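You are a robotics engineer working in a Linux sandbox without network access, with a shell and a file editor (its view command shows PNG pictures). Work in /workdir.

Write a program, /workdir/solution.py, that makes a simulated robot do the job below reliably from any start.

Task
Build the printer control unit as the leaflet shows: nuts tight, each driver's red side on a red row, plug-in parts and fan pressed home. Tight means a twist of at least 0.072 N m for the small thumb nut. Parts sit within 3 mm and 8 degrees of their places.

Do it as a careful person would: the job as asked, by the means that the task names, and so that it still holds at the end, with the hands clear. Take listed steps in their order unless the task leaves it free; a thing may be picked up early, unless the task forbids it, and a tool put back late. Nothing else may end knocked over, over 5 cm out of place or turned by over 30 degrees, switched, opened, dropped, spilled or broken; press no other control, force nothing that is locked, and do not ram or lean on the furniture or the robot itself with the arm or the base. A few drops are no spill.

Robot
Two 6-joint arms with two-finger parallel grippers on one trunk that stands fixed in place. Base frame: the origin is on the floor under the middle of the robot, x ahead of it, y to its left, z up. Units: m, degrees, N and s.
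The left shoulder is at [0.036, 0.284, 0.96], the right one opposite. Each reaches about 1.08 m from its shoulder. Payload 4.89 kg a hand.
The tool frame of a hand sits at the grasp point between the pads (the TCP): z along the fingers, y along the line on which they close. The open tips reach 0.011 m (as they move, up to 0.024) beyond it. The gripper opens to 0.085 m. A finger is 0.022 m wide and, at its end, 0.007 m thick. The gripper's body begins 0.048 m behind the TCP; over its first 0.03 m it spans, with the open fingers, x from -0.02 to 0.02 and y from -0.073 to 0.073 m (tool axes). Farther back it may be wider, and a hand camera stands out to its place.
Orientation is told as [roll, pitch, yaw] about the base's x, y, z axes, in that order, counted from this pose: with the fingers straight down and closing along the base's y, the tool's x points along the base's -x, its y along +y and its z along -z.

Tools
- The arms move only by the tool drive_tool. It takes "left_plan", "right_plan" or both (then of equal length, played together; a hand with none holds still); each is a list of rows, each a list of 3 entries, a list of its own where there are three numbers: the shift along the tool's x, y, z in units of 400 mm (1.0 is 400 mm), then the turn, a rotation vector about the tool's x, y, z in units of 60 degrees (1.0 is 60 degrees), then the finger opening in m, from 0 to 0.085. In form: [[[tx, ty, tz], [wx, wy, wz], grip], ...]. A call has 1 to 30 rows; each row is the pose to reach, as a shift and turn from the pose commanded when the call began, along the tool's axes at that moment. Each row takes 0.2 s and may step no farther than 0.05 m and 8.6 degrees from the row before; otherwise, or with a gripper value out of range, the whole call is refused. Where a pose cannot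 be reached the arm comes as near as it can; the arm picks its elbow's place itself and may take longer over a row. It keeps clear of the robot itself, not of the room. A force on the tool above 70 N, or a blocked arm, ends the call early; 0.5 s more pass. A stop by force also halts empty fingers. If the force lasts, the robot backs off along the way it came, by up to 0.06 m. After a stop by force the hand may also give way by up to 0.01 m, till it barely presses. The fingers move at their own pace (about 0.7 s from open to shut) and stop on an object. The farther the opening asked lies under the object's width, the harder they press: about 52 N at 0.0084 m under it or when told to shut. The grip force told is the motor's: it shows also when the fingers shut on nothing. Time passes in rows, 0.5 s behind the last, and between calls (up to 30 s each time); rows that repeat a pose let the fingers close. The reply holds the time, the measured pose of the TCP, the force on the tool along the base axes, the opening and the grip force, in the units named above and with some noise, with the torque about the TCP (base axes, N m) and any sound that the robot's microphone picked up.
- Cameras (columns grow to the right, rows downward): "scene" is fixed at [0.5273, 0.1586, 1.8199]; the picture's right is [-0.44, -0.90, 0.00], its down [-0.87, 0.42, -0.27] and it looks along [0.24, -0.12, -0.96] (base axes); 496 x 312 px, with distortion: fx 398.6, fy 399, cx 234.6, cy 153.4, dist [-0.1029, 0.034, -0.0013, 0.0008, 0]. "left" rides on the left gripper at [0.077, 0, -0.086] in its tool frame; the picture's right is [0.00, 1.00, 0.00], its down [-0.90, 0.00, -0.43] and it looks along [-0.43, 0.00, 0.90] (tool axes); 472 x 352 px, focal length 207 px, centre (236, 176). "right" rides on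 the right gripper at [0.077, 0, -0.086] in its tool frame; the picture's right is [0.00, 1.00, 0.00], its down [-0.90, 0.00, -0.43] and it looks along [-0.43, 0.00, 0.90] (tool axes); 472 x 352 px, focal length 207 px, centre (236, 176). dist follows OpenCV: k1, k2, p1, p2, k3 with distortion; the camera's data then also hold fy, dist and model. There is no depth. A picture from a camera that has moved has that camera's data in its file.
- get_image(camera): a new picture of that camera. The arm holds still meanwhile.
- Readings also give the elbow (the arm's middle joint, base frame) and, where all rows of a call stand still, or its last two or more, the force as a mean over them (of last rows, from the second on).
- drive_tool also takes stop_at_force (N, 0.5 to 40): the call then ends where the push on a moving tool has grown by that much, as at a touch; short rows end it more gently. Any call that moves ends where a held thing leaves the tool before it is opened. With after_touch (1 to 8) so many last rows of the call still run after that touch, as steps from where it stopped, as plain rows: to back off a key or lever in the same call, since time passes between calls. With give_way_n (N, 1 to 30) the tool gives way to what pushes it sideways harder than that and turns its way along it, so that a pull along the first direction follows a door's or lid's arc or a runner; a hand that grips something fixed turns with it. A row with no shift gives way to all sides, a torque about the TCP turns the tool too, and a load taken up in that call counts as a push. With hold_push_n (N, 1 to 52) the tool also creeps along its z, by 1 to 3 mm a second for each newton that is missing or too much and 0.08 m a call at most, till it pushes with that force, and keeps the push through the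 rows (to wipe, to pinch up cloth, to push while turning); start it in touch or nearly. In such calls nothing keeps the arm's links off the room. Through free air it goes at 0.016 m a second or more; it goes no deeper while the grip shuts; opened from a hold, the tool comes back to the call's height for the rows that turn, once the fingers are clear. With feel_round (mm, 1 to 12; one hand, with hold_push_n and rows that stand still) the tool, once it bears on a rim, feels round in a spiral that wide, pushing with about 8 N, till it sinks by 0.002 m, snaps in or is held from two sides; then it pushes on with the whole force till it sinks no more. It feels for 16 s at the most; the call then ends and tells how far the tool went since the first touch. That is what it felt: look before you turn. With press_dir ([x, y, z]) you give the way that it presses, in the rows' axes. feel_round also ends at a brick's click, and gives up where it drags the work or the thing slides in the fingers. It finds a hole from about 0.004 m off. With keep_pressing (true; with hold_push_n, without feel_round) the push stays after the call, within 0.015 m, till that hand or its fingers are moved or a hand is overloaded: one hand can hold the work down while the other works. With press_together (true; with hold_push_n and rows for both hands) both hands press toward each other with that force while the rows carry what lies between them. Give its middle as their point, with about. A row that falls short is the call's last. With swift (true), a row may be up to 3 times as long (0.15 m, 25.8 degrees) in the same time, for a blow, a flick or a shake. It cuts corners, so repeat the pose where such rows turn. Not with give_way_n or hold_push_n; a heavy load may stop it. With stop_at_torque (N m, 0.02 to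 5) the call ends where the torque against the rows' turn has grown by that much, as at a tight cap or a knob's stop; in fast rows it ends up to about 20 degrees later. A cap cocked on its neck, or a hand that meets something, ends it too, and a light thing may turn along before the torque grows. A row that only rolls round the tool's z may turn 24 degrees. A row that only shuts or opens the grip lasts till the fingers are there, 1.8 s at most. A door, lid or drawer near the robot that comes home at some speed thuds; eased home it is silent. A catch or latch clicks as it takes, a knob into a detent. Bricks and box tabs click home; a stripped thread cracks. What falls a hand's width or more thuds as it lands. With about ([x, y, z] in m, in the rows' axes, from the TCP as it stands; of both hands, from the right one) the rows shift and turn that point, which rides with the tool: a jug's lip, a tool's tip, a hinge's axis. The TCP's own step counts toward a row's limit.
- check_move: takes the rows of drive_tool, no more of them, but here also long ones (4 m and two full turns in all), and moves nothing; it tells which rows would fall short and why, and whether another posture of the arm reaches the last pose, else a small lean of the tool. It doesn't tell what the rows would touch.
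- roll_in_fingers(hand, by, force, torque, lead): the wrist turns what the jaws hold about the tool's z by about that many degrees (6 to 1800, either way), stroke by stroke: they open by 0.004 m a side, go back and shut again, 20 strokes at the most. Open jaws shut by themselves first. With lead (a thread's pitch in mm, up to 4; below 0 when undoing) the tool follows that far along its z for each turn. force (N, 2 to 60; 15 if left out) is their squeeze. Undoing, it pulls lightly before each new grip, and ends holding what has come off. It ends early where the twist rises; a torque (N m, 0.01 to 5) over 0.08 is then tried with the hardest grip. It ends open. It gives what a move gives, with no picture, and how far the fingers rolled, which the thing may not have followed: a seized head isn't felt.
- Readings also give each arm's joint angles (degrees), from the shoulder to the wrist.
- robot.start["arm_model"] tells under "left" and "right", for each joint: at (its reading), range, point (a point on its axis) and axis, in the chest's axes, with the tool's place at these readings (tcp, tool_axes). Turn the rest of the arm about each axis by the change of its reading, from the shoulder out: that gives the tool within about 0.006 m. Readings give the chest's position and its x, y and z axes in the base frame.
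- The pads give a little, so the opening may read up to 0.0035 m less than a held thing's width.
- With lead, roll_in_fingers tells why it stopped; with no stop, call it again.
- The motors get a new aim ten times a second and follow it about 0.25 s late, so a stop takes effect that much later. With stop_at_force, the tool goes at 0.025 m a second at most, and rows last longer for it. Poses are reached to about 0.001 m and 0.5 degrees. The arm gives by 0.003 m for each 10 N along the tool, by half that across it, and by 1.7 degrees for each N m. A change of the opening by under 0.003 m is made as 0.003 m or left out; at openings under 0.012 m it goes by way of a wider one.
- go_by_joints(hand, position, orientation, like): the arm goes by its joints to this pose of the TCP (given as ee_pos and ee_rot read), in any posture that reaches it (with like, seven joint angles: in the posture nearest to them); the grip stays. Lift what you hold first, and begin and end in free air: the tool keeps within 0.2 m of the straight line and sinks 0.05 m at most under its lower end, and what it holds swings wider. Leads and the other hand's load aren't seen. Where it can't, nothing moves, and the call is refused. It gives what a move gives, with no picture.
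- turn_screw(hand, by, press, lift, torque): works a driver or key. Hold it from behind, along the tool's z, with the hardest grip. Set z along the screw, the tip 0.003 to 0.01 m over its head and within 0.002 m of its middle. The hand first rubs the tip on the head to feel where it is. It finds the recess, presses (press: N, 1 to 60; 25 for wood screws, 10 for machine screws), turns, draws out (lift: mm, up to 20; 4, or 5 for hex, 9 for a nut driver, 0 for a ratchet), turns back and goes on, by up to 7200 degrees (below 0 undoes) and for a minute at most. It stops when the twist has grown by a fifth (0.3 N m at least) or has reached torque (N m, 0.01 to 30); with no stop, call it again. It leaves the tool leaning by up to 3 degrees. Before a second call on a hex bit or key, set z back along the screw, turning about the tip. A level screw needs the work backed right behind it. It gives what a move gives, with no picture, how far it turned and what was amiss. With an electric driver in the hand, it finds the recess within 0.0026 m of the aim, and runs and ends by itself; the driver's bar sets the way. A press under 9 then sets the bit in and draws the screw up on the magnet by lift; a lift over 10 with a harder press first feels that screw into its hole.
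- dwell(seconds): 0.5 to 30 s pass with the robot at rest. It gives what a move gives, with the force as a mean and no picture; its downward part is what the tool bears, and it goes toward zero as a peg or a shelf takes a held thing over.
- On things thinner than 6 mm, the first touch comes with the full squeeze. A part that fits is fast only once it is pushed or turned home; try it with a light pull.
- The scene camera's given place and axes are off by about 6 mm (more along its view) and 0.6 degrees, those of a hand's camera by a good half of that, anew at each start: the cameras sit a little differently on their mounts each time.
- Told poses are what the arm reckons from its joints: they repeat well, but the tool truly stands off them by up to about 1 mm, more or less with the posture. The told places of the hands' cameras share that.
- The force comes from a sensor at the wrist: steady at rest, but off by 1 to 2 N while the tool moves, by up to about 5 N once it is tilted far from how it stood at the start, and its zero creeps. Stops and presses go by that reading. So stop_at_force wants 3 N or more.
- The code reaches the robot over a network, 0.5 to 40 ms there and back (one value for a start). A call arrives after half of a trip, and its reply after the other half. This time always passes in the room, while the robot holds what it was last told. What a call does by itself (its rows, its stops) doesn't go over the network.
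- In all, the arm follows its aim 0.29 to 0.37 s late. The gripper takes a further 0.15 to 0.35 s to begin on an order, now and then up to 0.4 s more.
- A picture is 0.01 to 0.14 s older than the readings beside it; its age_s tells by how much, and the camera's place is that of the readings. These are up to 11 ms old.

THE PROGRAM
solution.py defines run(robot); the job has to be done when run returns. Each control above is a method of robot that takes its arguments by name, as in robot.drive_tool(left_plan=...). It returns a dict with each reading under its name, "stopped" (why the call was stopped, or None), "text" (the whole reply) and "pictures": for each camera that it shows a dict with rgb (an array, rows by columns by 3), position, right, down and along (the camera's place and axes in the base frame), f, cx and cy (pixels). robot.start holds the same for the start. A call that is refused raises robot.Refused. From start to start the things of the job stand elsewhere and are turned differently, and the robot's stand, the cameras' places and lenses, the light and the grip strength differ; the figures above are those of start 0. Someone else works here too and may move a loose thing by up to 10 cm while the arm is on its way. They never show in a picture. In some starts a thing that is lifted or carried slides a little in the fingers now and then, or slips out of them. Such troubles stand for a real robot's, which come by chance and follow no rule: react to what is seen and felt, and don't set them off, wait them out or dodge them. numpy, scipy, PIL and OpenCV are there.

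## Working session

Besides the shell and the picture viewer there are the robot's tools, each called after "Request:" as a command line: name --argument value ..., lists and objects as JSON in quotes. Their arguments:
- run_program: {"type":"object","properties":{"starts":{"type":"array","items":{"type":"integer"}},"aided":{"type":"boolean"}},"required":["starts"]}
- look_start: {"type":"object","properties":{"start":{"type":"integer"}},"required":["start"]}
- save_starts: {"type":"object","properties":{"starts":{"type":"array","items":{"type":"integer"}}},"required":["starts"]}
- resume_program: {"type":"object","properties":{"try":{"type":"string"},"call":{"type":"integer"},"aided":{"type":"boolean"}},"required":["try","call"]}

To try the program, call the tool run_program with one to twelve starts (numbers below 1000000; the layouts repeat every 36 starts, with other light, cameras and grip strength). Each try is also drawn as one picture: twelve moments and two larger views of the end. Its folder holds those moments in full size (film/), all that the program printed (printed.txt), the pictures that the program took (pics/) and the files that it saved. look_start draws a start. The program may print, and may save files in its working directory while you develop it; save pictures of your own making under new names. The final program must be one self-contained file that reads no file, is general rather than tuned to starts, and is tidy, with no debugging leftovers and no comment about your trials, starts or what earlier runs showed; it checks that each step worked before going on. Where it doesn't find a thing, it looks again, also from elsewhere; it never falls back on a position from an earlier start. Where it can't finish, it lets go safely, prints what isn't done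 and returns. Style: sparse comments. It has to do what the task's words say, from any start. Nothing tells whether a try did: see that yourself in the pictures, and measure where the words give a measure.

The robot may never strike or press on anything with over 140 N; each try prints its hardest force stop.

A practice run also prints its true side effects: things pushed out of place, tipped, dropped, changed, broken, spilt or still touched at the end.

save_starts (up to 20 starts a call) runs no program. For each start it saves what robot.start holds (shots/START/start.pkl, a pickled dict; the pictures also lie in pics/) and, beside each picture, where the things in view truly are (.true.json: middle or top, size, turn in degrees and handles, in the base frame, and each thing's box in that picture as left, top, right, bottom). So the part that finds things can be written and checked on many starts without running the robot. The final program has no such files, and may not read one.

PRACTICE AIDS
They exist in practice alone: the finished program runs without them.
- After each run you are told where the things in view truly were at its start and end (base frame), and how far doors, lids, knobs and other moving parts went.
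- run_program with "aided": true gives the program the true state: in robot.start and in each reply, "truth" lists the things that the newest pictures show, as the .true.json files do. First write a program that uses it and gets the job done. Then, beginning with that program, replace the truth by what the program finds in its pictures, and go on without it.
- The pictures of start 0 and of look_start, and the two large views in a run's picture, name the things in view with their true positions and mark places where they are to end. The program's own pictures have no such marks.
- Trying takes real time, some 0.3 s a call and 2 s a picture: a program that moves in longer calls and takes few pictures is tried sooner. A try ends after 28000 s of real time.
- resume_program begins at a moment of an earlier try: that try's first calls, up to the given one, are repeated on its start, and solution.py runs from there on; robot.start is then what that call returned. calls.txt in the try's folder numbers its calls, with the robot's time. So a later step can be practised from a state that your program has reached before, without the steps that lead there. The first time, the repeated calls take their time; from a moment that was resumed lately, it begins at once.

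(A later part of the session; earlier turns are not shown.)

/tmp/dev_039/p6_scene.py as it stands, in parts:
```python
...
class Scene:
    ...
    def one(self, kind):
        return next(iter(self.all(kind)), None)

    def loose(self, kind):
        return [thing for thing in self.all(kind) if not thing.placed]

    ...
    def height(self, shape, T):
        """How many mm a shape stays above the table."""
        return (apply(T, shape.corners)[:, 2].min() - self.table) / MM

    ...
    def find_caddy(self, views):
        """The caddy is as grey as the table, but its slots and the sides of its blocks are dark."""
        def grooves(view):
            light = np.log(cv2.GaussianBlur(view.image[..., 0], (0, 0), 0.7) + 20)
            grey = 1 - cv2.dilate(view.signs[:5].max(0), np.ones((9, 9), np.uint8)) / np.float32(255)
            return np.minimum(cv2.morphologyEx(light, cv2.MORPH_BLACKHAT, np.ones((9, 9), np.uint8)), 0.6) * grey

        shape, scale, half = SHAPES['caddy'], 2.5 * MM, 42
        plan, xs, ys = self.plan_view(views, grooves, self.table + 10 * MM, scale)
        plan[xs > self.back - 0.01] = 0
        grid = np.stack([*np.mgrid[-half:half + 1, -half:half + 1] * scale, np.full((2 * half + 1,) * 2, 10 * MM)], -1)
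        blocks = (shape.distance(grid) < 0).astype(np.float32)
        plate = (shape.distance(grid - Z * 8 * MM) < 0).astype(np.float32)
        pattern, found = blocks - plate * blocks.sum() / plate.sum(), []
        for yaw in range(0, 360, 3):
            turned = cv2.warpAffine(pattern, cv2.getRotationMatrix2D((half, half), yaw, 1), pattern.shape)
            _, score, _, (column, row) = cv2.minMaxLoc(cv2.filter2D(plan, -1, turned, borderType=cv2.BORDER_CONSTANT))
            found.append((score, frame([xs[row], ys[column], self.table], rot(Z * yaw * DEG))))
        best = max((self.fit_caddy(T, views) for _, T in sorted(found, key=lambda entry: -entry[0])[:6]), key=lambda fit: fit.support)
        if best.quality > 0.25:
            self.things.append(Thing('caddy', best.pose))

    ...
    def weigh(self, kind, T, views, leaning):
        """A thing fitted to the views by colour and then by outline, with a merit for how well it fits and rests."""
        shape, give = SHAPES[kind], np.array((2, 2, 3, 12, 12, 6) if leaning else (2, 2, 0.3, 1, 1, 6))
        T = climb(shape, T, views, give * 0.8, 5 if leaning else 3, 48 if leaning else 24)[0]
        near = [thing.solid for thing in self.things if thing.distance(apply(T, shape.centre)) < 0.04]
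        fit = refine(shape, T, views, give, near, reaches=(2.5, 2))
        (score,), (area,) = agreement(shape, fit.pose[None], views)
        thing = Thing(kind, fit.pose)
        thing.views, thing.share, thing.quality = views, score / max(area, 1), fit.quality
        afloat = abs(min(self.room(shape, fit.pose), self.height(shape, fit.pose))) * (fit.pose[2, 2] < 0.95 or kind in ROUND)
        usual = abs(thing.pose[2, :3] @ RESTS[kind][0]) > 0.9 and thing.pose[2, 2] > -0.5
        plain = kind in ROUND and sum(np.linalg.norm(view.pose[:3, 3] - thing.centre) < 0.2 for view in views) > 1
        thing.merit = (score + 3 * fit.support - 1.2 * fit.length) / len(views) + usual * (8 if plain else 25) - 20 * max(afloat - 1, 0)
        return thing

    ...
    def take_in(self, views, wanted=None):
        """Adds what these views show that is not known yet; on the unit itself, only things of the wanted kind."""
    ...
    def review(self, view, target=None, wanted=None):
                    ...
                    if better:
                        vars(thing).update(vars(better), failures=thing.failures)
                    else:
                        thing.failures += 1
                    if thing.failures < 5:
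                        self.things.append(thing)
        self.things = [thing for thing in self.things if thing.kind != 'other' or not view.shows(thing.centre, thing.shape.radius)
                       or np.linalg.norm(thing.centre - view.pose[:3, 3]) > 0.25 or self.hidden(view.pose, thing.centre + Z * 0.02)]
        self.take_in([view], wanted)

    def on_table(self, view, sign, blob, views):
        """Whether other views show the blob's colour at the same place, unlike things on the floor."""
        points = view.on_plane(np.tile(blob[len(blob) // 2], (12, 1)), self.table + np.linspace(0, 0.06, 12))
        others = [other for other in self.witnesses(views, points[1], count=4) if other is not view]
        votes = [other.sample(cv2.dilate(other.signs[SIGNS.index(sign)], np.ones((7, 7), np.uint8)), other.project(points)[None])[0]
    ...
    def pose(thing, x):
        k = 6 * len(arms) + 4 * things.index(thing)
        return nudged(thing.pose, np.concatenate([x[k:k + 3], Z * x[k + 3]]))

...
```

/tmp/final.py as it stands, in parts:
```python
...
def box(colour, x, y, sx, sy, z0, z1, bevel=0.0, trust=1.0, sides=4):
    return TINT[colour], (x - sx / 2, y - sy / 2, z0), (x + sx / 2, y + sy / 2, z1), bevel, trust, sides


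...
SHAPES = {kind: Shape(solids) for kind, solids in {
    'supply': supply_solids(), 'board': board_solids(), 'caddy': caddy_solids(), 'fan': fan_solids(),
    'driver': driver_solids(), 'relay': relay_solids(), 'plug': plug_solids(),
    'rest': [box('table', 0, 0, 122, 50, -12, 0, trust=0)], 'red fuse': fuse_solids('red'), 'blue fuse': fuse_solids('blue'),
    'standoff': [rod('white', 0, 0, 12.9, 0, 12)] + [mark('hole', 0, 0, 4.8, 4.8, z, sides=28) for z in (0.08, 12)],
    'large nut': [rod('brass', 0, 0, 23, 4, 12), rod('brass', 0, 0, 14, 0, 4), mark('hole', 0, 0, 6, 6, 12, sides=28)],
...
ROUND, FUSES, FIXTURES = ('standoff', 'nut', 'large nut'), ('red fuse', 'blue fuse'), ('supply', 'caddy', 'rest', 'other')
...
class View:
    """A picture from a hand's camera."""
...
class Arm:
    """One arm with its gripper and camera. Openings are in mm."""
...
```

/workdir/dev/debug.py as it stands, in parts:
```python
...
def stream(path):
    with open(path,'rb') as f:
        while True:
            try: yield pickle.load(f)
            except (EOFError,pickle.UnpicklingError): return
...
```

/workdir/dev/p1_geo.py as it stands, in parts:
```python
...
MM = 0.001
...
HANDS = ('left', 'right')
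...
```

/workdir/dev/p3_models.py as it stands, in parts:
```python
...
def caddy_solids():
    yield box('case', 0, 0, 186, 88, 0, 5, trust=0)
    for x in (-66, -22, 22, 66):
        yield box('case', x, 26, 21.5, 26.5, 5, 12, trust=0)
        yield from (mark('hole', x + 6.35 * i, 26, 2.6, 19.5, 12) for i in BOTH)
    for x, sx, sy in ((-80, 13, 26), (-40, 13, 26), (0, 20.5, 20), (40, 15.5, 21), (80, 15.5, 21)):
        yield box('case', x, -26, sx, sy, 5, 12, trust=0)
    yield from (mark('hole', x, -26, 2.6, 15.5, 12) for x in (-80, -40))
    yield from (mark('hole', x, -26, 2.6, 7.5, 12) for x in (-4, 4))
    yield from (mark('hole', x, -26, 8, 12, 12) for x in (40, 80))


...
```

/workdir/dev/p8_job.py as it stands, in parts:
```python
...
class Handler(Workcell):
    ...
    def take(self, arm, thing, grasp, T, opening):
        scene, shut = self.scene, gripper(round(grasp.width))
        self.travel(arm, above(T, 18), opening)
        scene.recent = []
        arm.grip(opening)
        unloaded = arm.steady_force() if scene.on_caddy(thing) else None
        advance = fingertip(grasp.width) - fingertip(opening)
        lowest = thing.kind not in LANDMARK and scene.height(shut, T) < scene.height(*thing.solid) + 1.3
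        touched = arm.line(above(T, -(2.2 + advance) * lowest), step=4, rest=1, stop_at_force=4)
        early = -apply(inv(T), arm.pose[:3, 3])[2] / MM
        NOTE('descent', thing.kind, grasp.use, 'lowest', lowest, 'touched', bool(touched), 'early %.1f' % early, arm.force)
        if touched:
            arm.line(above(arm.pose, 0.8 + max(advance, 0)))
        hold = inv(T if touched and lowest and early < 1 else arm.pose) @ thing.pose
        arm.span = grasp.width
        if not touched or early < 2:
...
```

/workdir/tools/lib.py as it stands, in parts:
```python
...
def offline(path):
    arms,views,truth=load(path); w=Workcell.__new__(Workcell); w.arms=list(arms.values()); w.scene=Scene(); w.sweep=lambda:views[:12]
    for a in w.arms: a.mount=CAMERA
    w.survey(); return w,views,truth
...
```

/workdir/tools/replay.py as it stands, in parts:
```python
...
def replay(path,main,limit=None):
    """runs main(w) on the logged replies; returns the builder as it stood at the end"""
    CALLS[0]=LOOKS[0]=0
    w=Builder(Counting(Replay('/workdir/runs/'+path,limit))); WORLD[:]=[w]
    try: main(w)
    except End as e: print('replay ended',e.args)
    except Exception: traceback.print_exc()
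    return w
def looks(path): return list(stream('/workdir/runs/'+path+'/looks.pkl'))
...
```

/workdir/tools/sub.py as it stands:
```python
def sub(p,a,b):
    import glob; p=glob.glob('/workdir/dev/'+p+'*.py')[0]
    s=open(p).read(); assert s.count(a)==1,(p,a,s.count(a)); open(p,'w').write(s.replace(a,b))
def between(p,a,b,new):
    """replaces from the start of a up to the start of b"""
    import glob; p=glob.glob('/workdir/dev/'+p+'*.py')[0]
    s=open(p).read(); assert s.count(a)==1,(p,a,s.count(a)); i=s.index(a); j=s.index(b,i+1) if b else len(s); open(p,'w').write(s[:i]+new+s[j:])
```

```bash
cd /workdir; cat > /tmp/chk.py <<'E'
import sys
exec(open('/workdir/tools/replay.py').read())
from collections import Counter
def load(path):
    L=list(itertools.islice(stream('/workdir/runs/'+path+'/looks.pkl'),12)); rd=dict(L[0]['state']); arms={h:Arm(None,h,rd) for h in HANDS}; views=[]
    for p in L:
        rd.update(p['state']); v=View(p,arms[p['hand']]); v.meta=p; v.number=p['call']; views.append(v)
    return arms,views,[]
for r in sys.argv[1:]:
    w,views,truth=offline(r)
    c=w.scene.one('caddy')
    n=Counter(t.kind for t in w.scene.things if t.kind not in('other','rest'))
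    print(r,None if c is None else ((c.pose[:2,3]/MM).round(1).tolist(),round(float(np.degrees(np.arctan2(c.pose[1,0],c.pose[0,0]))),1)),' '.join(f'{k[:3]}{v}' for k,v in sorted(n.items())),[t.pose[2,:3].round(2).tolist() for t in w.scene.things if t.kind in FUSES],flush=True)
E
cat > /tmp/both.sh <<'E'
cd /workdir
(python3 /tmp/chk.py 039_start53 039_start55 039_start56 031_start50 030_start40 030_start45 > /tmp/b1.txt 2>&1 &  python3 /tmp/chk.py 039_start57 039_start58 039_start59 037_start49 037_start46 037_start47 > /tmp/b2.txt 2>&1; wait); cat /tmp/b1.txt /tmp/b2.txt | cut -c1-200
E
time bash /tmp/both.sh
python3 - <<'E'
exec(open('/workdir/tools/sub.py').read())
sub('p3',"box('case', 0, 0, 186, 88, 0, 5, trust=0)","box('case', 0, 0, 198, 93, 0, 5, trust=0)")
sub('p6',"SHAPES['caddy'], 2.5 * MM, 42","SHAPES['caddy'], 2.5 * MM, 45")
sub('p6',"""        shape, give = SHAPES[kind], np.array((2, 2, 3, 12, 12, 6) if leaning else (2, 2, 0.3, 1, 1, 6))
""","""        tilt = 12 if leaning else 0.3 if kind in FUSES else 1
        shape, give = SHAPES[kind], np.array((2, 2, 3 if leaning else 0.3, tilt, tilt, 6))
""")
sub('p6',"""        self.take_in([view], wanted)

""","""        self.take_in([view], wanted)
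        for double in self.loose(target.kind) if target in self.things else ():
            if double is not target and np.linalg.norm(double.centre - target.centre) < target.shape.extent.min():
                self.things.remove(double)

""")
sub('p8',"scene.height(shut, T) < scene.height(*thing.solid) + 1.3","scene.height(shut, T) < max(scene.height(*thing.solid), 0) + 1.3")
E
grep -n "def loose" -A4 dev/p6_scene.py; grep -n "class Thing" -A42 dev/p6_scene.py
```

```text
039_start53 ([878.7, 189.0], -88.2) blu1 boa1 cad1 dri4 fan1 lar2 nut4 plu2 red1 rel1 sta4 sup1 [[1.0, 0.02, 0.05], [1.0, -0.01, 0.06]]
039_start55 ([865.1, 299.6], -90.0) blu1 boa1 cad1 dri4 fan1 nut4 plu2 red1 rel1 sta4 sup1 [[1.0, -0.03, -0.01], [1.0, 0.02, 0.06]]
039_start56 ([914.8, 100.1], -89.8) blu1 boa1 cad1 dri4 fan1 lar3 nut4 plu2 red1 rel1 sta4 sup1 [[1.0, 0.0, 0.0], [1.0, -0.0, 0.05]]
031_start50 ([865.7, 249.3], -90.1) blu1 boa1 cad1 dri4 fan1 lar1 nut4 plu2 red1 rel1 sta4 sup1 [[1.0, -0.0, 0.06], [1.0, 0.01, 0.05]]
030_start40 ([864.9, 149.6], -89.9) blu1 boa1 cad1 dri4 fan1 lar2 nut4 plu2 red1 rel1 sta4 sup1 [[1.0, 0.01, 0.05], [0.97, -0.18, 0.19]]
030_start45 ([843.6, 289.9], -102.5) blu1 boa1 cad1 dri4 fan1 nut4 plu2 red1 rel1 sta4 sup1 [[0.99, 0.02, 0.17], [1.0, -0.02, 0.01]]
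039_start57 ([865.7, 299.9], -90.0) blu1 boa1 cad1 dri4 fan1 nut4 plu2 red1 rel1 sta4 sup1 [[0.99, -0.1, 0.08], [1.0, -0.0, 0.05]]
039_start58 ([865.5, 312.0], -90.4) blu1 boa1 cad1 dri4 fan1 nut4 plu2 red1 rel1 sta4 sup1 [[1.0, -0.0, 0.06], [1.0, -0.0, 0.04]]
039_start59 ([865.1, 50.6], -89.8) blu1 boa1 cad1 dri4 fan1 lar2 nut4 plu2 red1 rel1 sta4 sup1 [[1.0, -0.0, 0.05], [1.0, 0.0, 0.05]]
037_start49 ([922.6, 280.4], -86.2) blu1 boa1 cad1 dri4 fan1 nut4 plu2 red1 rel1 sta4 sup1 [[1.0, 0.01, 0.05], [1.0, 0.0, 0.05]]
037_start46 ([883.4, 352.7], -91.8) blu1 boa1 cad1 dri4 fan1 nut4 plu2 red1 rel1 sta4 sup1 [[0.98, 0.06, -0.17], [1.0, 0.02, 0.07]]
037_start47 ([915.1, 250.3], -90.2) blu1 boa1 cad1 dri4 fan1 lar1 nut4 plu2 red1 rel1 sta4 sup1 [[1.0, -0.01, 0.04], [1.0, 0.0, 0.06]]
92:    def loose(self, kind):
93-        return [thing for thing in self.all(kind) if not thing.placed]
94-
95-    def others(self, thing):
96-        return [other.solid for other in self.things if other is not thing]
12:class Thing:
13-    def __init__(self, kind, pose, shape=None):
14-        self.kind, self.pose, self.shape = kind, pose, shape or SHAPES[kind]
15-        self.placed, self.felt, self.stray, self.failures, self.views, self.quality = False, False, False, 0, [], 1
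16-        if kind == 'standoff' and pose[:3, 2] @ (Z - X / 3) < 0:
17-            self.pose = pose @ END_OVER_END
18-
19-    @property
20-    def centre(self):
21-        return apply(self.pose, self.shape.centre)
22-
23-    @property
24-    def solid(self):
25-        return self.shape, self.pose
26-
27-    def distance(self, points):
28-        return self.shape.distance(apply(inv(self.pose), points))
29-
30-    def perched(self, scene):
31-        """Whether it is a small part that has fallen on the unit."""
32-        return self.shape.radius < 0.03 and self.centre[2] > scene.table + 0.033
33-
34-    def unsure(self, scene):
35-        """Whether it takes a look from another side to tell how high it lies, or which way up."""
36-        return self.failures < 2 and len(self.views) < 2 and (self.perched(scene) or self.stray and self.kind in ROUND)
37-
38-
39-@functools.lru_cache
40-def resting_turns(kind, rest=0):
41-    up, step = RESTS[kind][rest], 3 if SHAPES[kind].radius > 0.08 else 10
42-    lying = Rotation.align_vectors([Z], [up])[0].as_matrix()
43-    yaws = [0] if kind in ROUND and abs(up[2]) == 1 else range(0, 360, step)
44-    return np.array([rot(Z * yaw * DEG) @ lying for yaw in yaws])
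45-
46-
47-def guesses(kind, turns, view, sign, blob, floor, aloft=False):
48-    """Poses of a thing, one for each turn, that put its patch of that sign on the blob.
49-
50-    The thing rests on the floor given; if it is aloft, the patch itself is at that height.
51-    """
52-    shape = SHAPES[kind]
53-    poses = np.tile(np.eye(4), (len(turns), 1, 1))
54-    poses[:, :3, :3] = turns
real	1m3.410s
user	2m2.836s
sys	0m1.139s
```

```bash
cd /workdir; bash /tmp/both.sh; sed -n 1,442p dev/p9_build.py | head -230
```

```text
039_start53 ([878.7, 189.0], -88.2) blu1 boa1 cad1 dri4 fan1 lar2 nut4 plu2 red1 rel1 sta4 sup1 [[1.0, -0.0, 0.05], [1.0, -0.0, 0.05]]
039_start55 ([865.1, 299.6], -90.0) blu1 boa1 cad1 dri4 fan1 nut4 plu2 red1 rel1 sta4 sup1 [[1.0, -0.04, -0.02], [1.0, 0.01, 0.05]]
039_start56 ([914.8, 100.1], -89.8) blu1 boa1 cad1 dri4 fan1 lar3 nut4 plu2 red1 rel1 sta4 sup1 [[1.0, 0.0, 0.05], [1.0, -0.0, 0.05]]
031_start50 ([865.7, 249.3], -90.1) blu1 boa1 cad1 dri4 fan1 lar1 nut4 plu2 red1 rel1 sta4 sup1 [[1.0, -0.0, 0.05], [1.0, 0.0, 0.05]]
030_start40 ([864.9, 149.6], -89.9) blu1 boa1 cad1 dri4 fan1 lar2 nut4 plu2 red1 rel1 sta4 sup1 [[1.0, 0.0, 0.05], [0.97, -0.18, 0.19]]
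030_start45 ([843.6, 289.9], -102.5) blu1 boa1 cad1 dri4 fan1 nut4 plu2 red1 rel1 sta4 sup1 [[0.99, 0.02, 0.17], [1.0, -0.02, 0.01]]
039_start57 ([865.7, 299.9], -90.0) blu1 boa1 cad1 dri4 fan1 nut4 plu2 red1 rel1 sta4 sup1 [[0.98, -0.19, 0.11], [1.0, -0.0, 0.05]]
039_start58 ([865.5, 312.0], -90.4) blu1 boa1 cad1 dri4 fan1 nut4 plu2 red1 rel1 sta4 sup1 [[1.0, -0.0, 0.05], [1.0, 0.0, 0.05]]
039_start59 ([865.1, 50.6], -89.8) blu1 boa1 cad1 dri4 fan1 lar2 nut4 plu2 red1 rel1 sta4 sup1 [[1.0, -0.0, 0.05], [1.0, 0.0, 0.05]]
037_start49 ([922.6, 280.4], -86.2) blu1 boa1 cad1 dri4 fan1 nut4 plu2 red1 rel1 sta4 sup1 [[1.0, -0.0, 0.05], [1.0, 0.0, 0.05]]
037_start46 ([883.4, 352.7], -91.8) blu1 boa1 cad1 dri4 fan1 nut4 plu2 red1 rel1 sta4 sup1 [[0.98, 0.06, -0.18], [1.0, 0.0, 0.05]]
037_start47 ([915.1, 250.3], -90.2) blu1 boa1 cad1 dri4 fan1 lar1 nut4 plu2 red1 rel1 sta4 sup1 [[1.0, -0.0, 0.05], [1.0, 0.0, 0.05]]
# ---------------------------------------------------------------- building the unit

class Slot:
    """A place for a part on the supply or the board. entry is how many mm above its seat the part first meets it."""

    def __init__(self, kind, base, x, y, z, entry):
        self.kind, self.base, self.offset, self.entry = kind, base, frame(np.array([x, y, z]) * MM), entry
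        self.fit = {'standoff': 'loose', 'board': 'loose', 'nut': 'screw'}.get(kind, 'push')
        self.thing, self.arm, self.turn, self.snaps, self.done = None, None, 0, 0, False

    def seat(self, scene):
        return self.seats(scene)[self.turn]

    def seats(self, scene):
        seat = scene.one(self.base).pose @ self.offset
        return [seat @ frame(R=R) for R in turns(self.kind)] if self.kind not in KEYED else [seat]

    def point(self, site):
        """Where the slot will be with the supply at this site."""
        return apply(site, self.offset[:3, 3] + Z * (DECK + STANDOFF_TOP) * MM * (self.base == 'board'))


KEYED = ('board', 'driver')
TWIST, PITCH = 0.13, 0.7
NUT_GRIP = 6  # mm from a nut's foot to the fingertips


def leaflet():
    """The slots in the order in which the leaflet fills them."""
    board = DECK + STANDOFF_TOP
    return [*(Slot('standoff', 'supply', x, y, DECK, STUD_TOP - DECK - 1.5) for x, y in STUDS),
            Slot('board', 'supply', 0, 0, board, STUD_TOP - board - 1.5),
            *(Slot('nut', 'supply', x, y, board + PCB_TOP, STUD_TOP - board - PCB_TOP - 0.9) for x, y in STUDS),
            *(Slot(kind, 'board', x, y, SOCKET_TOP, -SHAPES[kind].corners[:, 2].min() / MM)
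              for kind in ('driver', *FUSES, 'plug', 'relay') for x, y in SOCKETS[kind]),
            Slot('fan', 'supply', 0, 0, BLOCK_TOP, 6.9)]


class Builder(Handler):
    def __init__(self, robot):
        super().__init__(robot)
        self.slots = leaflet()

    def setters(self, slot, site):
        """The arms that reach a slot with the supply at this site."""
        return [arm for arm in self.arms if arm.spans(slot.point(site) + Z * (SHAPES[slot.kind].corners[:, 2].max() + 0.03))]

    def pickers(self, kind, setters):
        """The arms that should take a part from the table so that one of the setters gets it."""
        return setters if kind in ROUND + ('board',) else [self.other(arm) for arm in setters]

    def lane(self, site, points):
        """How many mm points lie outside the ground that the supply needs, on its way and at the site."""
        supply = self.scene.one('supply')
        local, way = (apply(inv(supply.pose), p)[..., :2] for p in (points, site[:3, 3]))
        outside = [np.linalg.norm(np.maximum(np.abs(local - way * t) - supply.shape.half[0, :2], 0), axis=-1)
                   for t in np.linspace(0, 1, 12)]
        return np.min(outside, 0) / MM, outside[-1] / MM

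    def in_the_way(self, site):
        def blocks(thing):
            points = apply(thing.pose, thing.shape.corners if thing.shape.radius < 0.03 else thing.shape.dots[::9])
            (passing, staying), (now, _) = self.lane(site, points), self.lane(self.scene.one('supply').pose, points)
            return (passing < np.minimum(now - 1, 6)).any() or staying.min() < (5 if thing.kind in FIXTURES else 18)

        return [thing for thing in self.scene.things if not thing.placed and blocks(thing)]

    def choose_site(self):
        """Where the supply should stand so that the hands reach all slots, with the least clearing and carrying."""
        scene, supply, options = self.scene, self.scene.one('supply'), []
        for way in itertools.product(np.arange(0, -0.27, -0.015), np.arange(-0.24, 0.25, 0.015), [0]):
            site = shifted(supply.pose, way)
            if (apply(site, supply.shape.corners)[:, 0].min() < scene.front - 5 * MM
                    or max(slot.point(site)[0] for slot in self.slots) > scene.back - 0.105):
                continue
            pickers = [self.pickers(slot.kind, self.setters(slot, site)) for slot in self.slots]
            if all(pickers):
                options.append((6 * np.linalg.norm(way), site, pickers))
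        reach = {thing: [arm for arm in self.arms if arm.spans(thing.centre)] for thing in scene.things}
        best = (np.inf, None)
        for cost, site, pickers in sorted(options, key=lambda option: option[0]):
            blocking = self.in_the_way(site) if cost < best[0] else [supply]
            if not any(thing.kind in FIXTURES + ('board', 'large nut') for thing in blocking):
                for slot, arms in zip(self.slots, pickers):
                    cost += 0.1 * (len(arms) == 1) + np.mean([thing in blocking or not set(arms) & set(reach[thing])
                                                              for thing in scene.loose(slot.kind)] or 0)
                best = min(best, (cost, site), key=lambda option: option[0])
        return best[1]

    def draw_supply(self, site):
        scene, supply = self.scene, self.scene.one('supply')

        def uses(arm, thing, grasp, T):
            end = shifted(T, site[:3, 3] - supply.pose[:3, 3])
            return 0 if arm.leeway(end, above(end, 40)) > 0 else None

        arm, _ = self.pick(lambda: [supply], uses)
        arm.line(shifted(arm.pose, (site[:3, 3] - supply.pose[:3, 3]) * (1, 1, 0)), step=5, rest=1, stop_at_force=35)
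        NOTE('dragged', arm.force, arm.width)
        self.let_go(arm, back=45)
        arm.grip(85)
        scene.review(arm.look(), supply)

    def position_supply(self):
        """Clears a lane and draws the supply to where both hands can work on it, if there is such a place."""
        site = self.choose_site()
        if site is None:
            return
        NOTE('site', site[:3, 3], [t.kind for t in self.in_the_way(site)])
        for _ in range(14):
            if self.in_the_way(site):
                self.clear(site)
        if self.in_the_way(site):
            raise Setback('the way for the supply is not clear')
        if gap(site, self.scene.one('supply').pose)[0] > 5:
            self.draw_supply(site)

    def clear(self, site):
        def keep_out(points):
            passing, staying = self.lane(site, points)
            return np.minimum(passing + 15, staying - 12) * (passing > 18)

        def pickers(thing):
            return self.pickers(thing.kind, self.setters(next(slot for slot in self.slots if slot.kind == thing.kind), site))

        def uses(arm, thing, grasp, T):
            place = self.resting_place(arm, thing, inv(T) @ thing.pose, grasp.width, pickers(thing), keep_out)
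            return None if place is None else 0

        arm, _ = self.pick(lambda: [thing for thing in self.in_the_way(site) if thing.kind in FROM_ABOVE], uses)
        self.put_down(arm, pickers(arm.held), keep_out)

    def berth(self, arm, slot, tool, width):
        """The cost and the number of the best seat for a part held with the tool so; or None."""
        options, now = [], joints(arm.hand, arm.pose)[5]
        for k, seat in enumerate(slot.seats(self.scene)):
            T = seat @ tool
            if arm.leeway(T, shifted(T, Z * 0.04)) > 0:
                roll = joints(arm.hand, T)[5]
                options.append((abs(roll) / 200 + abs(roll - now) / 400, k, T))
        best, strays = (np.inf,), [thing for thing in self.scene.loose(slot.kind) if thing.perched(self.scene)] * (not arm.held)
        for cost, k, T in sorted(options, key=lambda option: option[0]):
            if cost < best[0]:
                room = min(self.scene.room(gripper(round(width + margin)), above(T, margin / 4), strays) for margin in (0, 5))
                best = min(best, (cost + 0.5 * max(2 - room, 0), k)) if room > 0.2 else best
        return best if len(best) > 1 else None

    def fetch(self, slot):
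        """Gets a part for the slot into a hand that can set it in."""
        @functools.lru_cache(maxsize=None)
        def takers(arm):
            found = [(self.berth(arm, slot, grasp.tool, grasp.width), grasp) for grasp in top_grasps(slot.kind)
                     if grasp.tool[2, 2] < -0.999 and (slot.kind not in ROUND or abs(grasp.tool[0, 1]) > 0.999)]
            return [(berth[0], grasp) for berth, grasp in found if berth]

        def direct(arm, grasp, tool):
            if grasp.use == 'set':
                berth = self.berth(arm, slot, tool, grasp.width)
                return berth and berth[0]
            return 0 if grasp.use == 'pass' and takers(self.other(arm)) else None

        def uses(arm, thing, grasp, T):
            cost = direct(arm, grasp, inv(thing.pose) @ T)
            if cost is None and self.resting_place(arm, thing, inv(T) @ thing.pose, grasp.width, pickers, use=direct) is not None:
                return 3 * (grasp.use != 'move')
            return 5 if cost is None and self.scene.lodged(thing) else cost

        pickers = self.pickers(slot.kind, [arm for arm in self.arms if takers(arm)])
        if not pickers:
            raise Setback('neither hand can get at its place')
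        for _ in range(6):
            arm, grasp = self.pick(lambda: self.scene.loose(slot.kind), uses)
            if direct(arm, grasp, inv(arm.hold)) is None:
                self.put_down(arm, pickers, use=direct)
            elif grasp.use == 'set':
                return arm
            else:
                return self.hand_over(arm, takers(self.other(arm)))
        raise Setback('it could not be brought within reach')

    def sight(self, arm, slot):
        """Measures the slot's base, and the part in the fingers, in one picture."""
        view, scene = arm.look(), self.scene
        held = [(arm.held.shape, view.tool @ arm.hold)] if arm.held else []
        bases = sorted((base for base in scene.all(*LANDMARK) if base.placed), key=lambda base: base.kind != slot.base)
        if not any(scene.locate(base, view, held) for base in bases):
            raise Moved('the unit is not where it was')
        NOTE(DEBUG[-1])
        if arm.held and (arm.held.kind not in FUSES or arm.shaken):
            self.measure_hold(arm, view)

    def hover(self, arm, slot, choose):
        """The tool pose that holds the part just above its slot, on the seat chosen before or on the best one now."""
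        berth = self.berth(arm, slot, inv(arm.hold), arm.span)
        if not berth:
            raise Setback('it cannot be set in as it is held')
        slot.turn = berth[1] if choose else slot.turn
        return shifted(slot.seat(self.scene) @ inv(arm.hold), Z * (slot.entry + 3) * MM)

    def aim(self, arm, slot):
        """Brings the held part to just above its slot."""
        for attempt in range(6):
            hover = self.hover(arm, slot, attempt == 0)
            off, turned = gap(arm.pose, hover)
            if attempt == 0 or off > 12 or turned > 8:
                self.travel(arm, shifted(hover, Z * 7 * MM))
            else:
                if off < 1.2 and turned < 1.5:
                    return
                if arm.line(hover, step=5, rest=1, stop_at_force=6):
                    raise Setback('it touches something above its place')
            self.sight(arm, slot)
        raise Setback('it does not keep still in the fingers')

    def rise(self, arm, slot):
        """How many mm the held part stands above its seat."""
        return ((arm.pose @ arm.hold)[2, 3] - slot.seat(self.scene)[2, 3]) / MM

    def touch(self, arm, slot, aside=0.0):
        """Lowers the held part until it bears, so many mm beside its seat; gives its height over the seat."""
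        T = slot.seat(self.scene) @ inv(arm.hold) @ frame(Y * aside * MM)
        if self.rise(arm, slot) < slot.entry + 1:
            arm.line(shifted(arm.pose, Z * 4 * MM), step=4)
        arm.settle(shifted(T, Z * (slot.entry + 3) * MM))
        arm.line(shifted(T, -Z * 1.5 * MM), step=2, rest=1, stop_at_force=5)
        self.check_grip(arm)
        NOTE('touch', slot.kind, aside, 'rise %.1f' % self.rise(arm, slot), (apply(inv(T), arm.pose[:3, 3])[:2] / MM).round(1))
        return self.rise(arm, slot)

    def slip_on(self, arm, slot, radius):
```

```bash
cd /workdir; sed -n 231,442p dev/p9_build.py
```

```text
        """Lowers a part over its studs, feeling for them if it bears on their tips; tells whether it went on."""
        def on():
            return self.rise(arm, slot) < 2 if slot.fit == 'loose' else 1.4 < self.rise(arm, slot) < slot.entry + 2 and arm.caught()

        self.touch(arm, slot)
        if not on():
            arm.feel(8, radius)
            NOTE('  felt: rise %.1f' % self.rise(arm, slot))
            self.check_grip(arm)
            return on()
        return True

    def press_in(self, arm, slot, radius):
        """Pushes a plug-in part into its socket; tells whether it went in.

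        A first touch on the rim tells how far the part is from the camera, which a picture leaves unsure.
        """
        hand, snaps = gripper(round(arm.span)), arm.snaps
        aside = max((-2.2, 2.2), key=lambda y: self.scene.room(hand, arm.pose @ frame(np.array([0, y, 3]) * MM)))
        error = self.touch(arm, slot, aside) - slot.entry
        if error > -3 or not arm.caught():
            part = arm.pose @ arm.hold
            sight = part[:3, 3] - (arm.pose @ arm.mount)[:3, 3] if arm.seen else Z
            arm.hold = inv(arm.pose) @ shifted(part, -sight / sight[2] * np.clip(error, -4, 4) * MM)
            if abs(error) > 4:
                return False
            self.touch(arm, slot)
        if self.rise(arm, slot) < slot.entry - 0.6:
            arm.press((25,))
        if arm.snaps == snaps:
            arm.feel(25, radius)
            NOTE('  felt: rise %.1f' % self.rise(arm, slot))
        rise = self.rise(arm, slot)
        entered = arm.snaps > snaps or rise < slot.entry - 0.8 or rise < slot.entry + 0.5 and arm.caught()
        if entered and arm.snaps == snaps:
            arm.press((25, 50, 52))
            NOTE('  pushed: rise %.1f' % self.rise(arm, slot), arm.force)
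        self.check_grip(arm)
        if arm.snaps > snaps or entered and self.rise(arm, slot) < slot.entry - 0.8 and arm.caught():
            return True
        slid = np.clip(min(rise, slot.entry) - self.rise(arm, slot), -3, 3)
        arm.hold, arm.shaken = inv(arm.pose) @ shifted(arm.pose @ arm.hold, Z * slid * MM), arm.shaken or entered
        return False

    def insert(self, arm, slot):
        for radius in (2, 3, 4):
            if slot.kind in FUSES or slot.fit == 'push' and radius > 2:
                self.inspect(arm, self.hover(arm, slot, True)[:3, :3])
            self.aim(arm, slot)
            if (self.press_in if slot.fit == 'push' else self.slip_on)(arm, slot, radius):
                return
            held_fast = arm.line(shifted(arm.pose, Z * max(slot.entry + 6 - self.rise(arm, slot), 4) * MM), step=3, stop_at_force=arm.force[2] + 8)
            self.check_grip(arm)
            if held_fast:
                NOTE('held fast')
                return
        raise Setback('it does not go in')

    def upright(self, arm, slot, height, opening):
        """The tool straight over a slot, turned much as it is now, with the fingertips so many mm above the seat."""
        point = apply(slot.seat(self.scene), Z * (height + fingertip(opening)) * MM)
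        return frame(point, Rotation.align_vectors([-Z], [arm.pose[:3, 2]])[0].as_matrix() @ arm.pose[:3, :3])

    def probe(self, arm, slot):
        """Touches the part in a slot with shut fingers, presses a plug-in part home, and gives its height over the seat."""
        T = self.upright(arm, slot, SHAPES[slot.kind].corners[:, 2].max() / MM, 0)
        clear = shifted(T, Z * (slot.entry + 7) * MM)
        arm.line(shifted(arm.pose, Z * max(clear[2, 3] - arm.pose[2, 3], 0)), step=8)
        arm.line(clear, 0, step=8, rest=4)
        touched = arm.line(shifted(T, -Z * 6 * MM), step=3, rest=1, stop_at_force=4)
        rise = (arm.pose[2, 3] - T[2, 3]) / MM if touched and arm.pose[2, 3] > T[2, 3] - 3 * MM else np.inf
        NOTE('probe', slot.kind, '%.1f' % rise)
        if slot.fit == 'push' and rise < slot.entry + 1.5:
            arm.press((25, 50) if rise < 2 else (25, 50, 52, 62))
            rise = (arm.pose[2, 3] - T[2, 3]) / MM
            NOTE('pressed', '%.1f' % rise, arm.force)
        arm.line(clear, step=8)
        return rise

    def roll(self, arm, slot, by, height=None):
        """Rolls the nut in a slot between the fingers, and gives why they stopped early.

        The fingers find the nut's middle, so the unit's known place is moved along with them.
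        """
        if height:
            arm.line(self.upright(arm, slot, height, 16), 24, step=4, rest=1, stop_at_force=6)
        torque, lead = (TWIST, PITCH) if by > 0 else (3 * TWIST, -PITCH)
        reply = arm.call('roll_in_fingers', hand=arm.hand, by=by, force=15, torque=torque, lead=lead)
        arm.opening = arm.width
        supply, off = self.scene.one('supply'), (arm.pose[:3, 3] - slot.seat(self.scene)[:3, 3]) * (1, 1, 0)
        self.scene.shift(supply, shifted(supply.pose, off))
        NOTE('rolled', reply['fingers rolled'], reply['stopped'], (off / MM).round(1), 'z %.1f' % (arm.pose[2, 3] / MM))
        return reply['stopped']

    def tighten(self, arm, slot):
        """Turns a nut until it won't turn, and gives its height over the seat then; infinite if it is not there."""
        self.roll(arm, slot, 360)
        for count in range(9):
            if self.roll(arm, slot, 1050, NUT_GRIP + 0.5) or count % 4 == 3:
                rise = self.probe(arm, slot)
                if np.isinf(rise):
                    return rise
                arm.line(self.upright(arm, slot, 22 + rise, 16), 24, step=8, rest=3)
                if 'twist' in str(self.roll(arm, slot, 90, NUT_GRIP + rise)):
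                    return rise
        return slot.entry

    def unscrew(self, arm, slot):
        """Takes a nut that has not come down off its stud again."""
        for _ in range(4):
            self.roll(arm, slot, -900)
            arm.shut()
            if not arm.line(shifted(arm.pose, Z * 15 * MM), step=3, stop_at_force=6):
                arm.held, arm.hold, arm.span = slot.thing, inv(self.upright(arm, slot, NUT_GRIP, 16)) @ slot.seat(self.scene), 15.6
                return
            arm.grip(24)
        raise Setback('a nut binds on its stud')

    def fill(self, slot):
        """Gets a part into a slot and home, or goes on with the one that is there."""
        scene = self.scene
        if slot.thing:
            self.travel(slot.arm, self.upright(slot.arm, slot, slot.thing.shape.corners[:, 2].max() / MM + 15, 0), 25)
            self.sight(slot.arm, slot)
            if slot.fit == 'screw':
                slot.arm.line(self.upright(slot.arm, slot, NUT_GRIP, 16), step=4, rest=1, stop_at_force=6)
        else:
            if not any(arm.spans(slot.point(scene.one('supply').pose)) for arm in self.arms):
                self.position_supply()
            slot.arm = self.fetch(slot)
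            slot.snaps = slot.arm.snaps
            self.insert(slot.arm, slot)
            slot.thing = self.let_go(slot.arm, 6, 0 if slot.fit == 'screw' else 12)
            slot.thing.pose, slot.thing.placed = slot.seat(scene), True
        arm, thing = slot.arm, slot.thing
        rise = 0 if slot.fit == 'loose' else (self.tighten if slot.fit == 'screw' else self.probe)(arm, slot)
        slot.done = rise < (1.8 if slot.fit == 'screw' else 2.5 if arm.snaps > slot.snaps else 1)
        if slot.done:
            return
        if slot.fit == 'screw' and np.isfinite(rise):
            self.unscrew(arm, slot)
        slot.thing, thing.placed = None, False
        if arm.held or np.isinf(rise):
            scene.things.remove(thing)
        else:
            thing.pose = shifted(thing.pose, Z * rise * MM)
        if np.isinf(rise):
            self.search(slot.kind, thing.centre, 0.1)
        raise Setback('it is not home')

    def recover(self):
        """Frees the hands after a setback, and looks for what they have lost."""
        lost = []
        if not self.scene.sides:
            return
        for arm in self.arms:
            if arm.held:
                arm.grip(0)
        for arm in sorted(self.arms, key=lambda arm: bool(arm.held and arm.gripping)):
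            if arm.held and arm.held.kind == 'supply':
                self.let_go(arm)
            elif arm.held and arm.gripping:
                with contextlib.suppress(Setback):
                    self.put_down(arm, self.arms)
            if arm.held and arm.gripping:
                self.set_free(arm, self.scene.height(arm.held.shape, arm.pose @ arm.hold) + 5)
            elif arm.held:
                lost.append((arm.held.kind, arm.pose[:3, 3]))
                arm.held = None
            if self.room(arm, arm.pose, arm.opening) < 25:
                arm.line(above(arm.pose, 30), step=10)
        for kind, point in lost:
            NOTE('lost', kind)
            if kind != 'board':
                self.search(kind, point, 0.15)
        if not self.scene.one('board'):
            self.survey()

    def withdraw(self):
        self.recover()
        for arm in self.arms if self.scene.sides else ():
            self.park(arm)

    def attempt(self, step, kind=None):
        """Carries out a step, taking it up again after setbacks; gives the last one if it cannot be done."""
        setback = None
        for count in range(9):
            try:
                if setback:
                    self.recover()
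                if self.scene.sides and (isinstance(setback, Moved) or count == 5):
                    self.survey()
                if isinstance(setback, Missing) and kind:
                    self.search(kind, self.scene.one('supply').centre, 1)
                return step()
            except Exception as caught:
                setback = caught
                NOTE('SETBACK', kind, repr(caught), traceback.extract_tb(caught.__traceback__)[-1].name, '' if isinstance(caught, Setback) else traceback.format_exc(limit=-3))
        return setback


def run(robot):
    builder = Builder(robot)
    setback = builder.attempt(builder.survey) or builder.attempt(builder.position_supply)
    for slot in builder.slots:
        setback = setback or builder.attempt(functools.partial(builder.fill, slot), slot.kind)
    if builder.attempt(builder.withdraw):
        print('The hands could not be drawn clear.')
    if setback:
        print(f'Stopped: {setback}. Not done:', ', '.join(slot.kind for slot in builder.slots if not slot.done))
    else:
        print('The control unit is built.')
```

```bash
cd /workdir; python3 tools/final.py /tmp/final.py; wc -l /tmp/final.py; awk 'length>130 {print NR": "length": "$0}' /tmp/final.py; sed -n 1,30p /tmp/final.py; grep -nE "NOTE|DEBUG|traceback|open\(|pickle|truth|\.number" /tmp/final.py; grep -n "#" /tmp/final.py | grep -v "# ------"
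```

```text
unused thing in uses
unused grasp in uses
2444 lines; longest 147 over 130: 27
2443 /tmp/final.py
642: 138:     """Fits a pose to the outline, and to that of the riders on it. spreads, in mm and degrees, count along and about the pivot's axes."""
649: 133:     terms = [(view, solid[0], moved(inv(view.pose) @ pivot, solid[1]), [*others, *(other for other in solids if other is not solid)])
981: 134:             return refine(thing.shape, T, [view], (3, 3, 1, lean, lean, 1.5), [*solids.values(), *held], None, (6, 4, 2.5, 2), riding)
1050: 134:         best = max((self.fit_caddy(T, views) for _, T in sorted(found, key=lambda entry: -entry[0])[:6]), key=lambda fit: fit.support)
1066: 140:                 if (np.abs(apply(inv(thing.pose), view.on_plane(blob.mean(0), floor + 6 * MM))[:2]) < thing.shape.half[0, :2] + 0.02).all():
1068: 142:         return [floor for floor in floors if floor == max(floors) or not self.hidden(view.pose, view.on_plane(blob.mean(0), floor + 10 * MM))]
1071: 131:         """The height at which the latest pictures from elsewhere show a blob's colour on its line of sight, and those pictures."""
1074: 134:         others = [other for other in self.recent if unit(other.pose[:3, 3] - points[25]) @ unit(view.pose[:3, 3] - points[25]) < 0.97]
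1095: 132:         solids = [(thing.shape, inv(camera) @ thing.pose) for thing in self.things if np.linalg.norm(thing.centre - point) > 8 * MM]
1120: 136:         thing.merit = (score + 3 * fit.support - 1.2 * fit.length) / len(views) + usual * (8 if plain else 25) - 20 * max(afloat - 1, 0)
1132: 132:             choices = [resting_turns(kind, rest) for rest, up in enumerate(RESTS[kind]) if up[2] < 1 or kind not in FUSES or uneven]
1152: 139:         return Thing('other', frame([x * MM, y * MM, self.table], rot(Z * yaw * DEG)), Shape([box('table', 0, 0, *sides, 0, 28, trust=0)]))
1176: 141:             if not inside or distance > (0.42 if len(views) > 1 else 0.3) or area < 30 or not view.shows(where, 12 * MM * (len(views) == 1)):
1178: 137:             known = [thing for thing in self.things if thing.kind not in ('caddy', 'rest', *LANDMARK) and not (on_unit and thing.placed)]
1219: 142:                     better = not wanted and self.identify(sign, view, blob, views, 6) or self.identify(sign, view, blob, views, 6, thing.kind)
1227: 132:                        or np.linalg.norm(thing.centre - view.pose[:3, 3]) > 0.25 or self.hidden(view.pose, thing.centre + Z * 0.02)]
1237: 132:         votes = [other.sample(cv2.dilate(other.signs[SIGNS.index(sign)], np.ones((7, 7), np.uint8)), other.project(points)[None])[0]
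1256: 135:     starts = [shifted(CAMERA, CAMERA[:3, :3] @ offset * MM) for offset in itertools.product((-6, -3, 0, 3, 6), (-4, 0, 4), (-4, 0, 4))]
1330: 138:     """Slanting grasps that let one hand give a fallen round part a quarter turn: from its head to its side, or from there to its foot."""
1385: 131:             grasps += [Grasp('move', ends[1] - ends[0], closing, down, tip, lean, cost) for lean in (0, -12, 12, -24, 24, -36, 36)]
1671: 143:             if (top + shift)[0] < scene.front + 0.04 or any(scene.room(thing.shape, shifted(raised, step), [thing]) < least for step in steps):
1677: 139:                 if arm.leeway(shifted(T, shift)) > 0 and all(scene.room(hand, shifted(T, step + Z * MM), [thing]) > 0.3 for step in steps):
1891: 132:         costs = far / 150 + 3 * ramp(free, 50, 0) + 3 * ramp(points[:, 0] - self.scene.front, 0.12, 0.03) + 4 * np.abs(points[:, 1])
1990: 133:         """Whether one of the pickers could take the thing with room to spare, to turn it or by a grasp that use gives a cost for."""
2243: 132:             return self.rise(arm, slot) < 2 if slot.fit == 'loose' else 1.4 < self.rise(arm, slot) < slot.entry + 2 and arm.caught()
2289: 147:             held_fast = arm.line(shifted(arm.pose, Z * max(slot.entry + 6 - self.rise(arm, slot), 4) * MM), step=3, stop_at_force=arm.force[2] + 8)
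2347: 131:                 arm.held, arm.hold, arm.span = slot.thing, inv(self.upright(arm, slot, NUT_GRIP, 16)) @ slot.seat(self.scene), 15.6
"""Builds the printer control unit: standoffs, mainboard, nuts, drivers, fuses, relay, plugs, fan."""
import contextlib
import functools
import itertools
import time

import cv2
import numpy as np
from scipy.spatial.transform import Rotation

MM = 0.001
DEG = np.pi / 180
X, Y, Z = np.eye(3)
HANDS = ('left', 'right')


# ---------------------------------------------------------------- geometry

def unit(v):
    return v / np.maximum(np.linalg.norm(v, axis=-1, keepdims=True), 1e-12)


def rot(vector):
    return cv2.Rodrigues(np.array(vector, float))[0]


def rotvec(R):
    return Rotation.from_matrix(R[:3, :3]).as_rotvec()


79:COLOURS = {  # typical look, the sign in a picture that speaks for it, how much that counts, and the level it must reach
329:SUSPECTS = {  # the loose things that a patch of colour may belong to
332:RESTS = {  # the directions in a thing that can point up when it lies still, the likeliest first
368:HUES = {  # middle and half width in degrees, least saturation
370:EXPLAINED = {  # the colours that may show a sign
661:YIELD, SWAY = 0.5 * MM, 0.17 * MM  # how far the arm gives per newton, along the tool and across it
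1286:FROM_ABOVE = {  # closing axis, width, and where the fingertips end; held so, a part can be set in
1292:FROM_SIDE = {  # closing axis, width, way of approach, fingertips; held so, a part's top is free for the other hand
2039:NUT_GRIP = 6  # mm from a nut's foot to the fingertips
```

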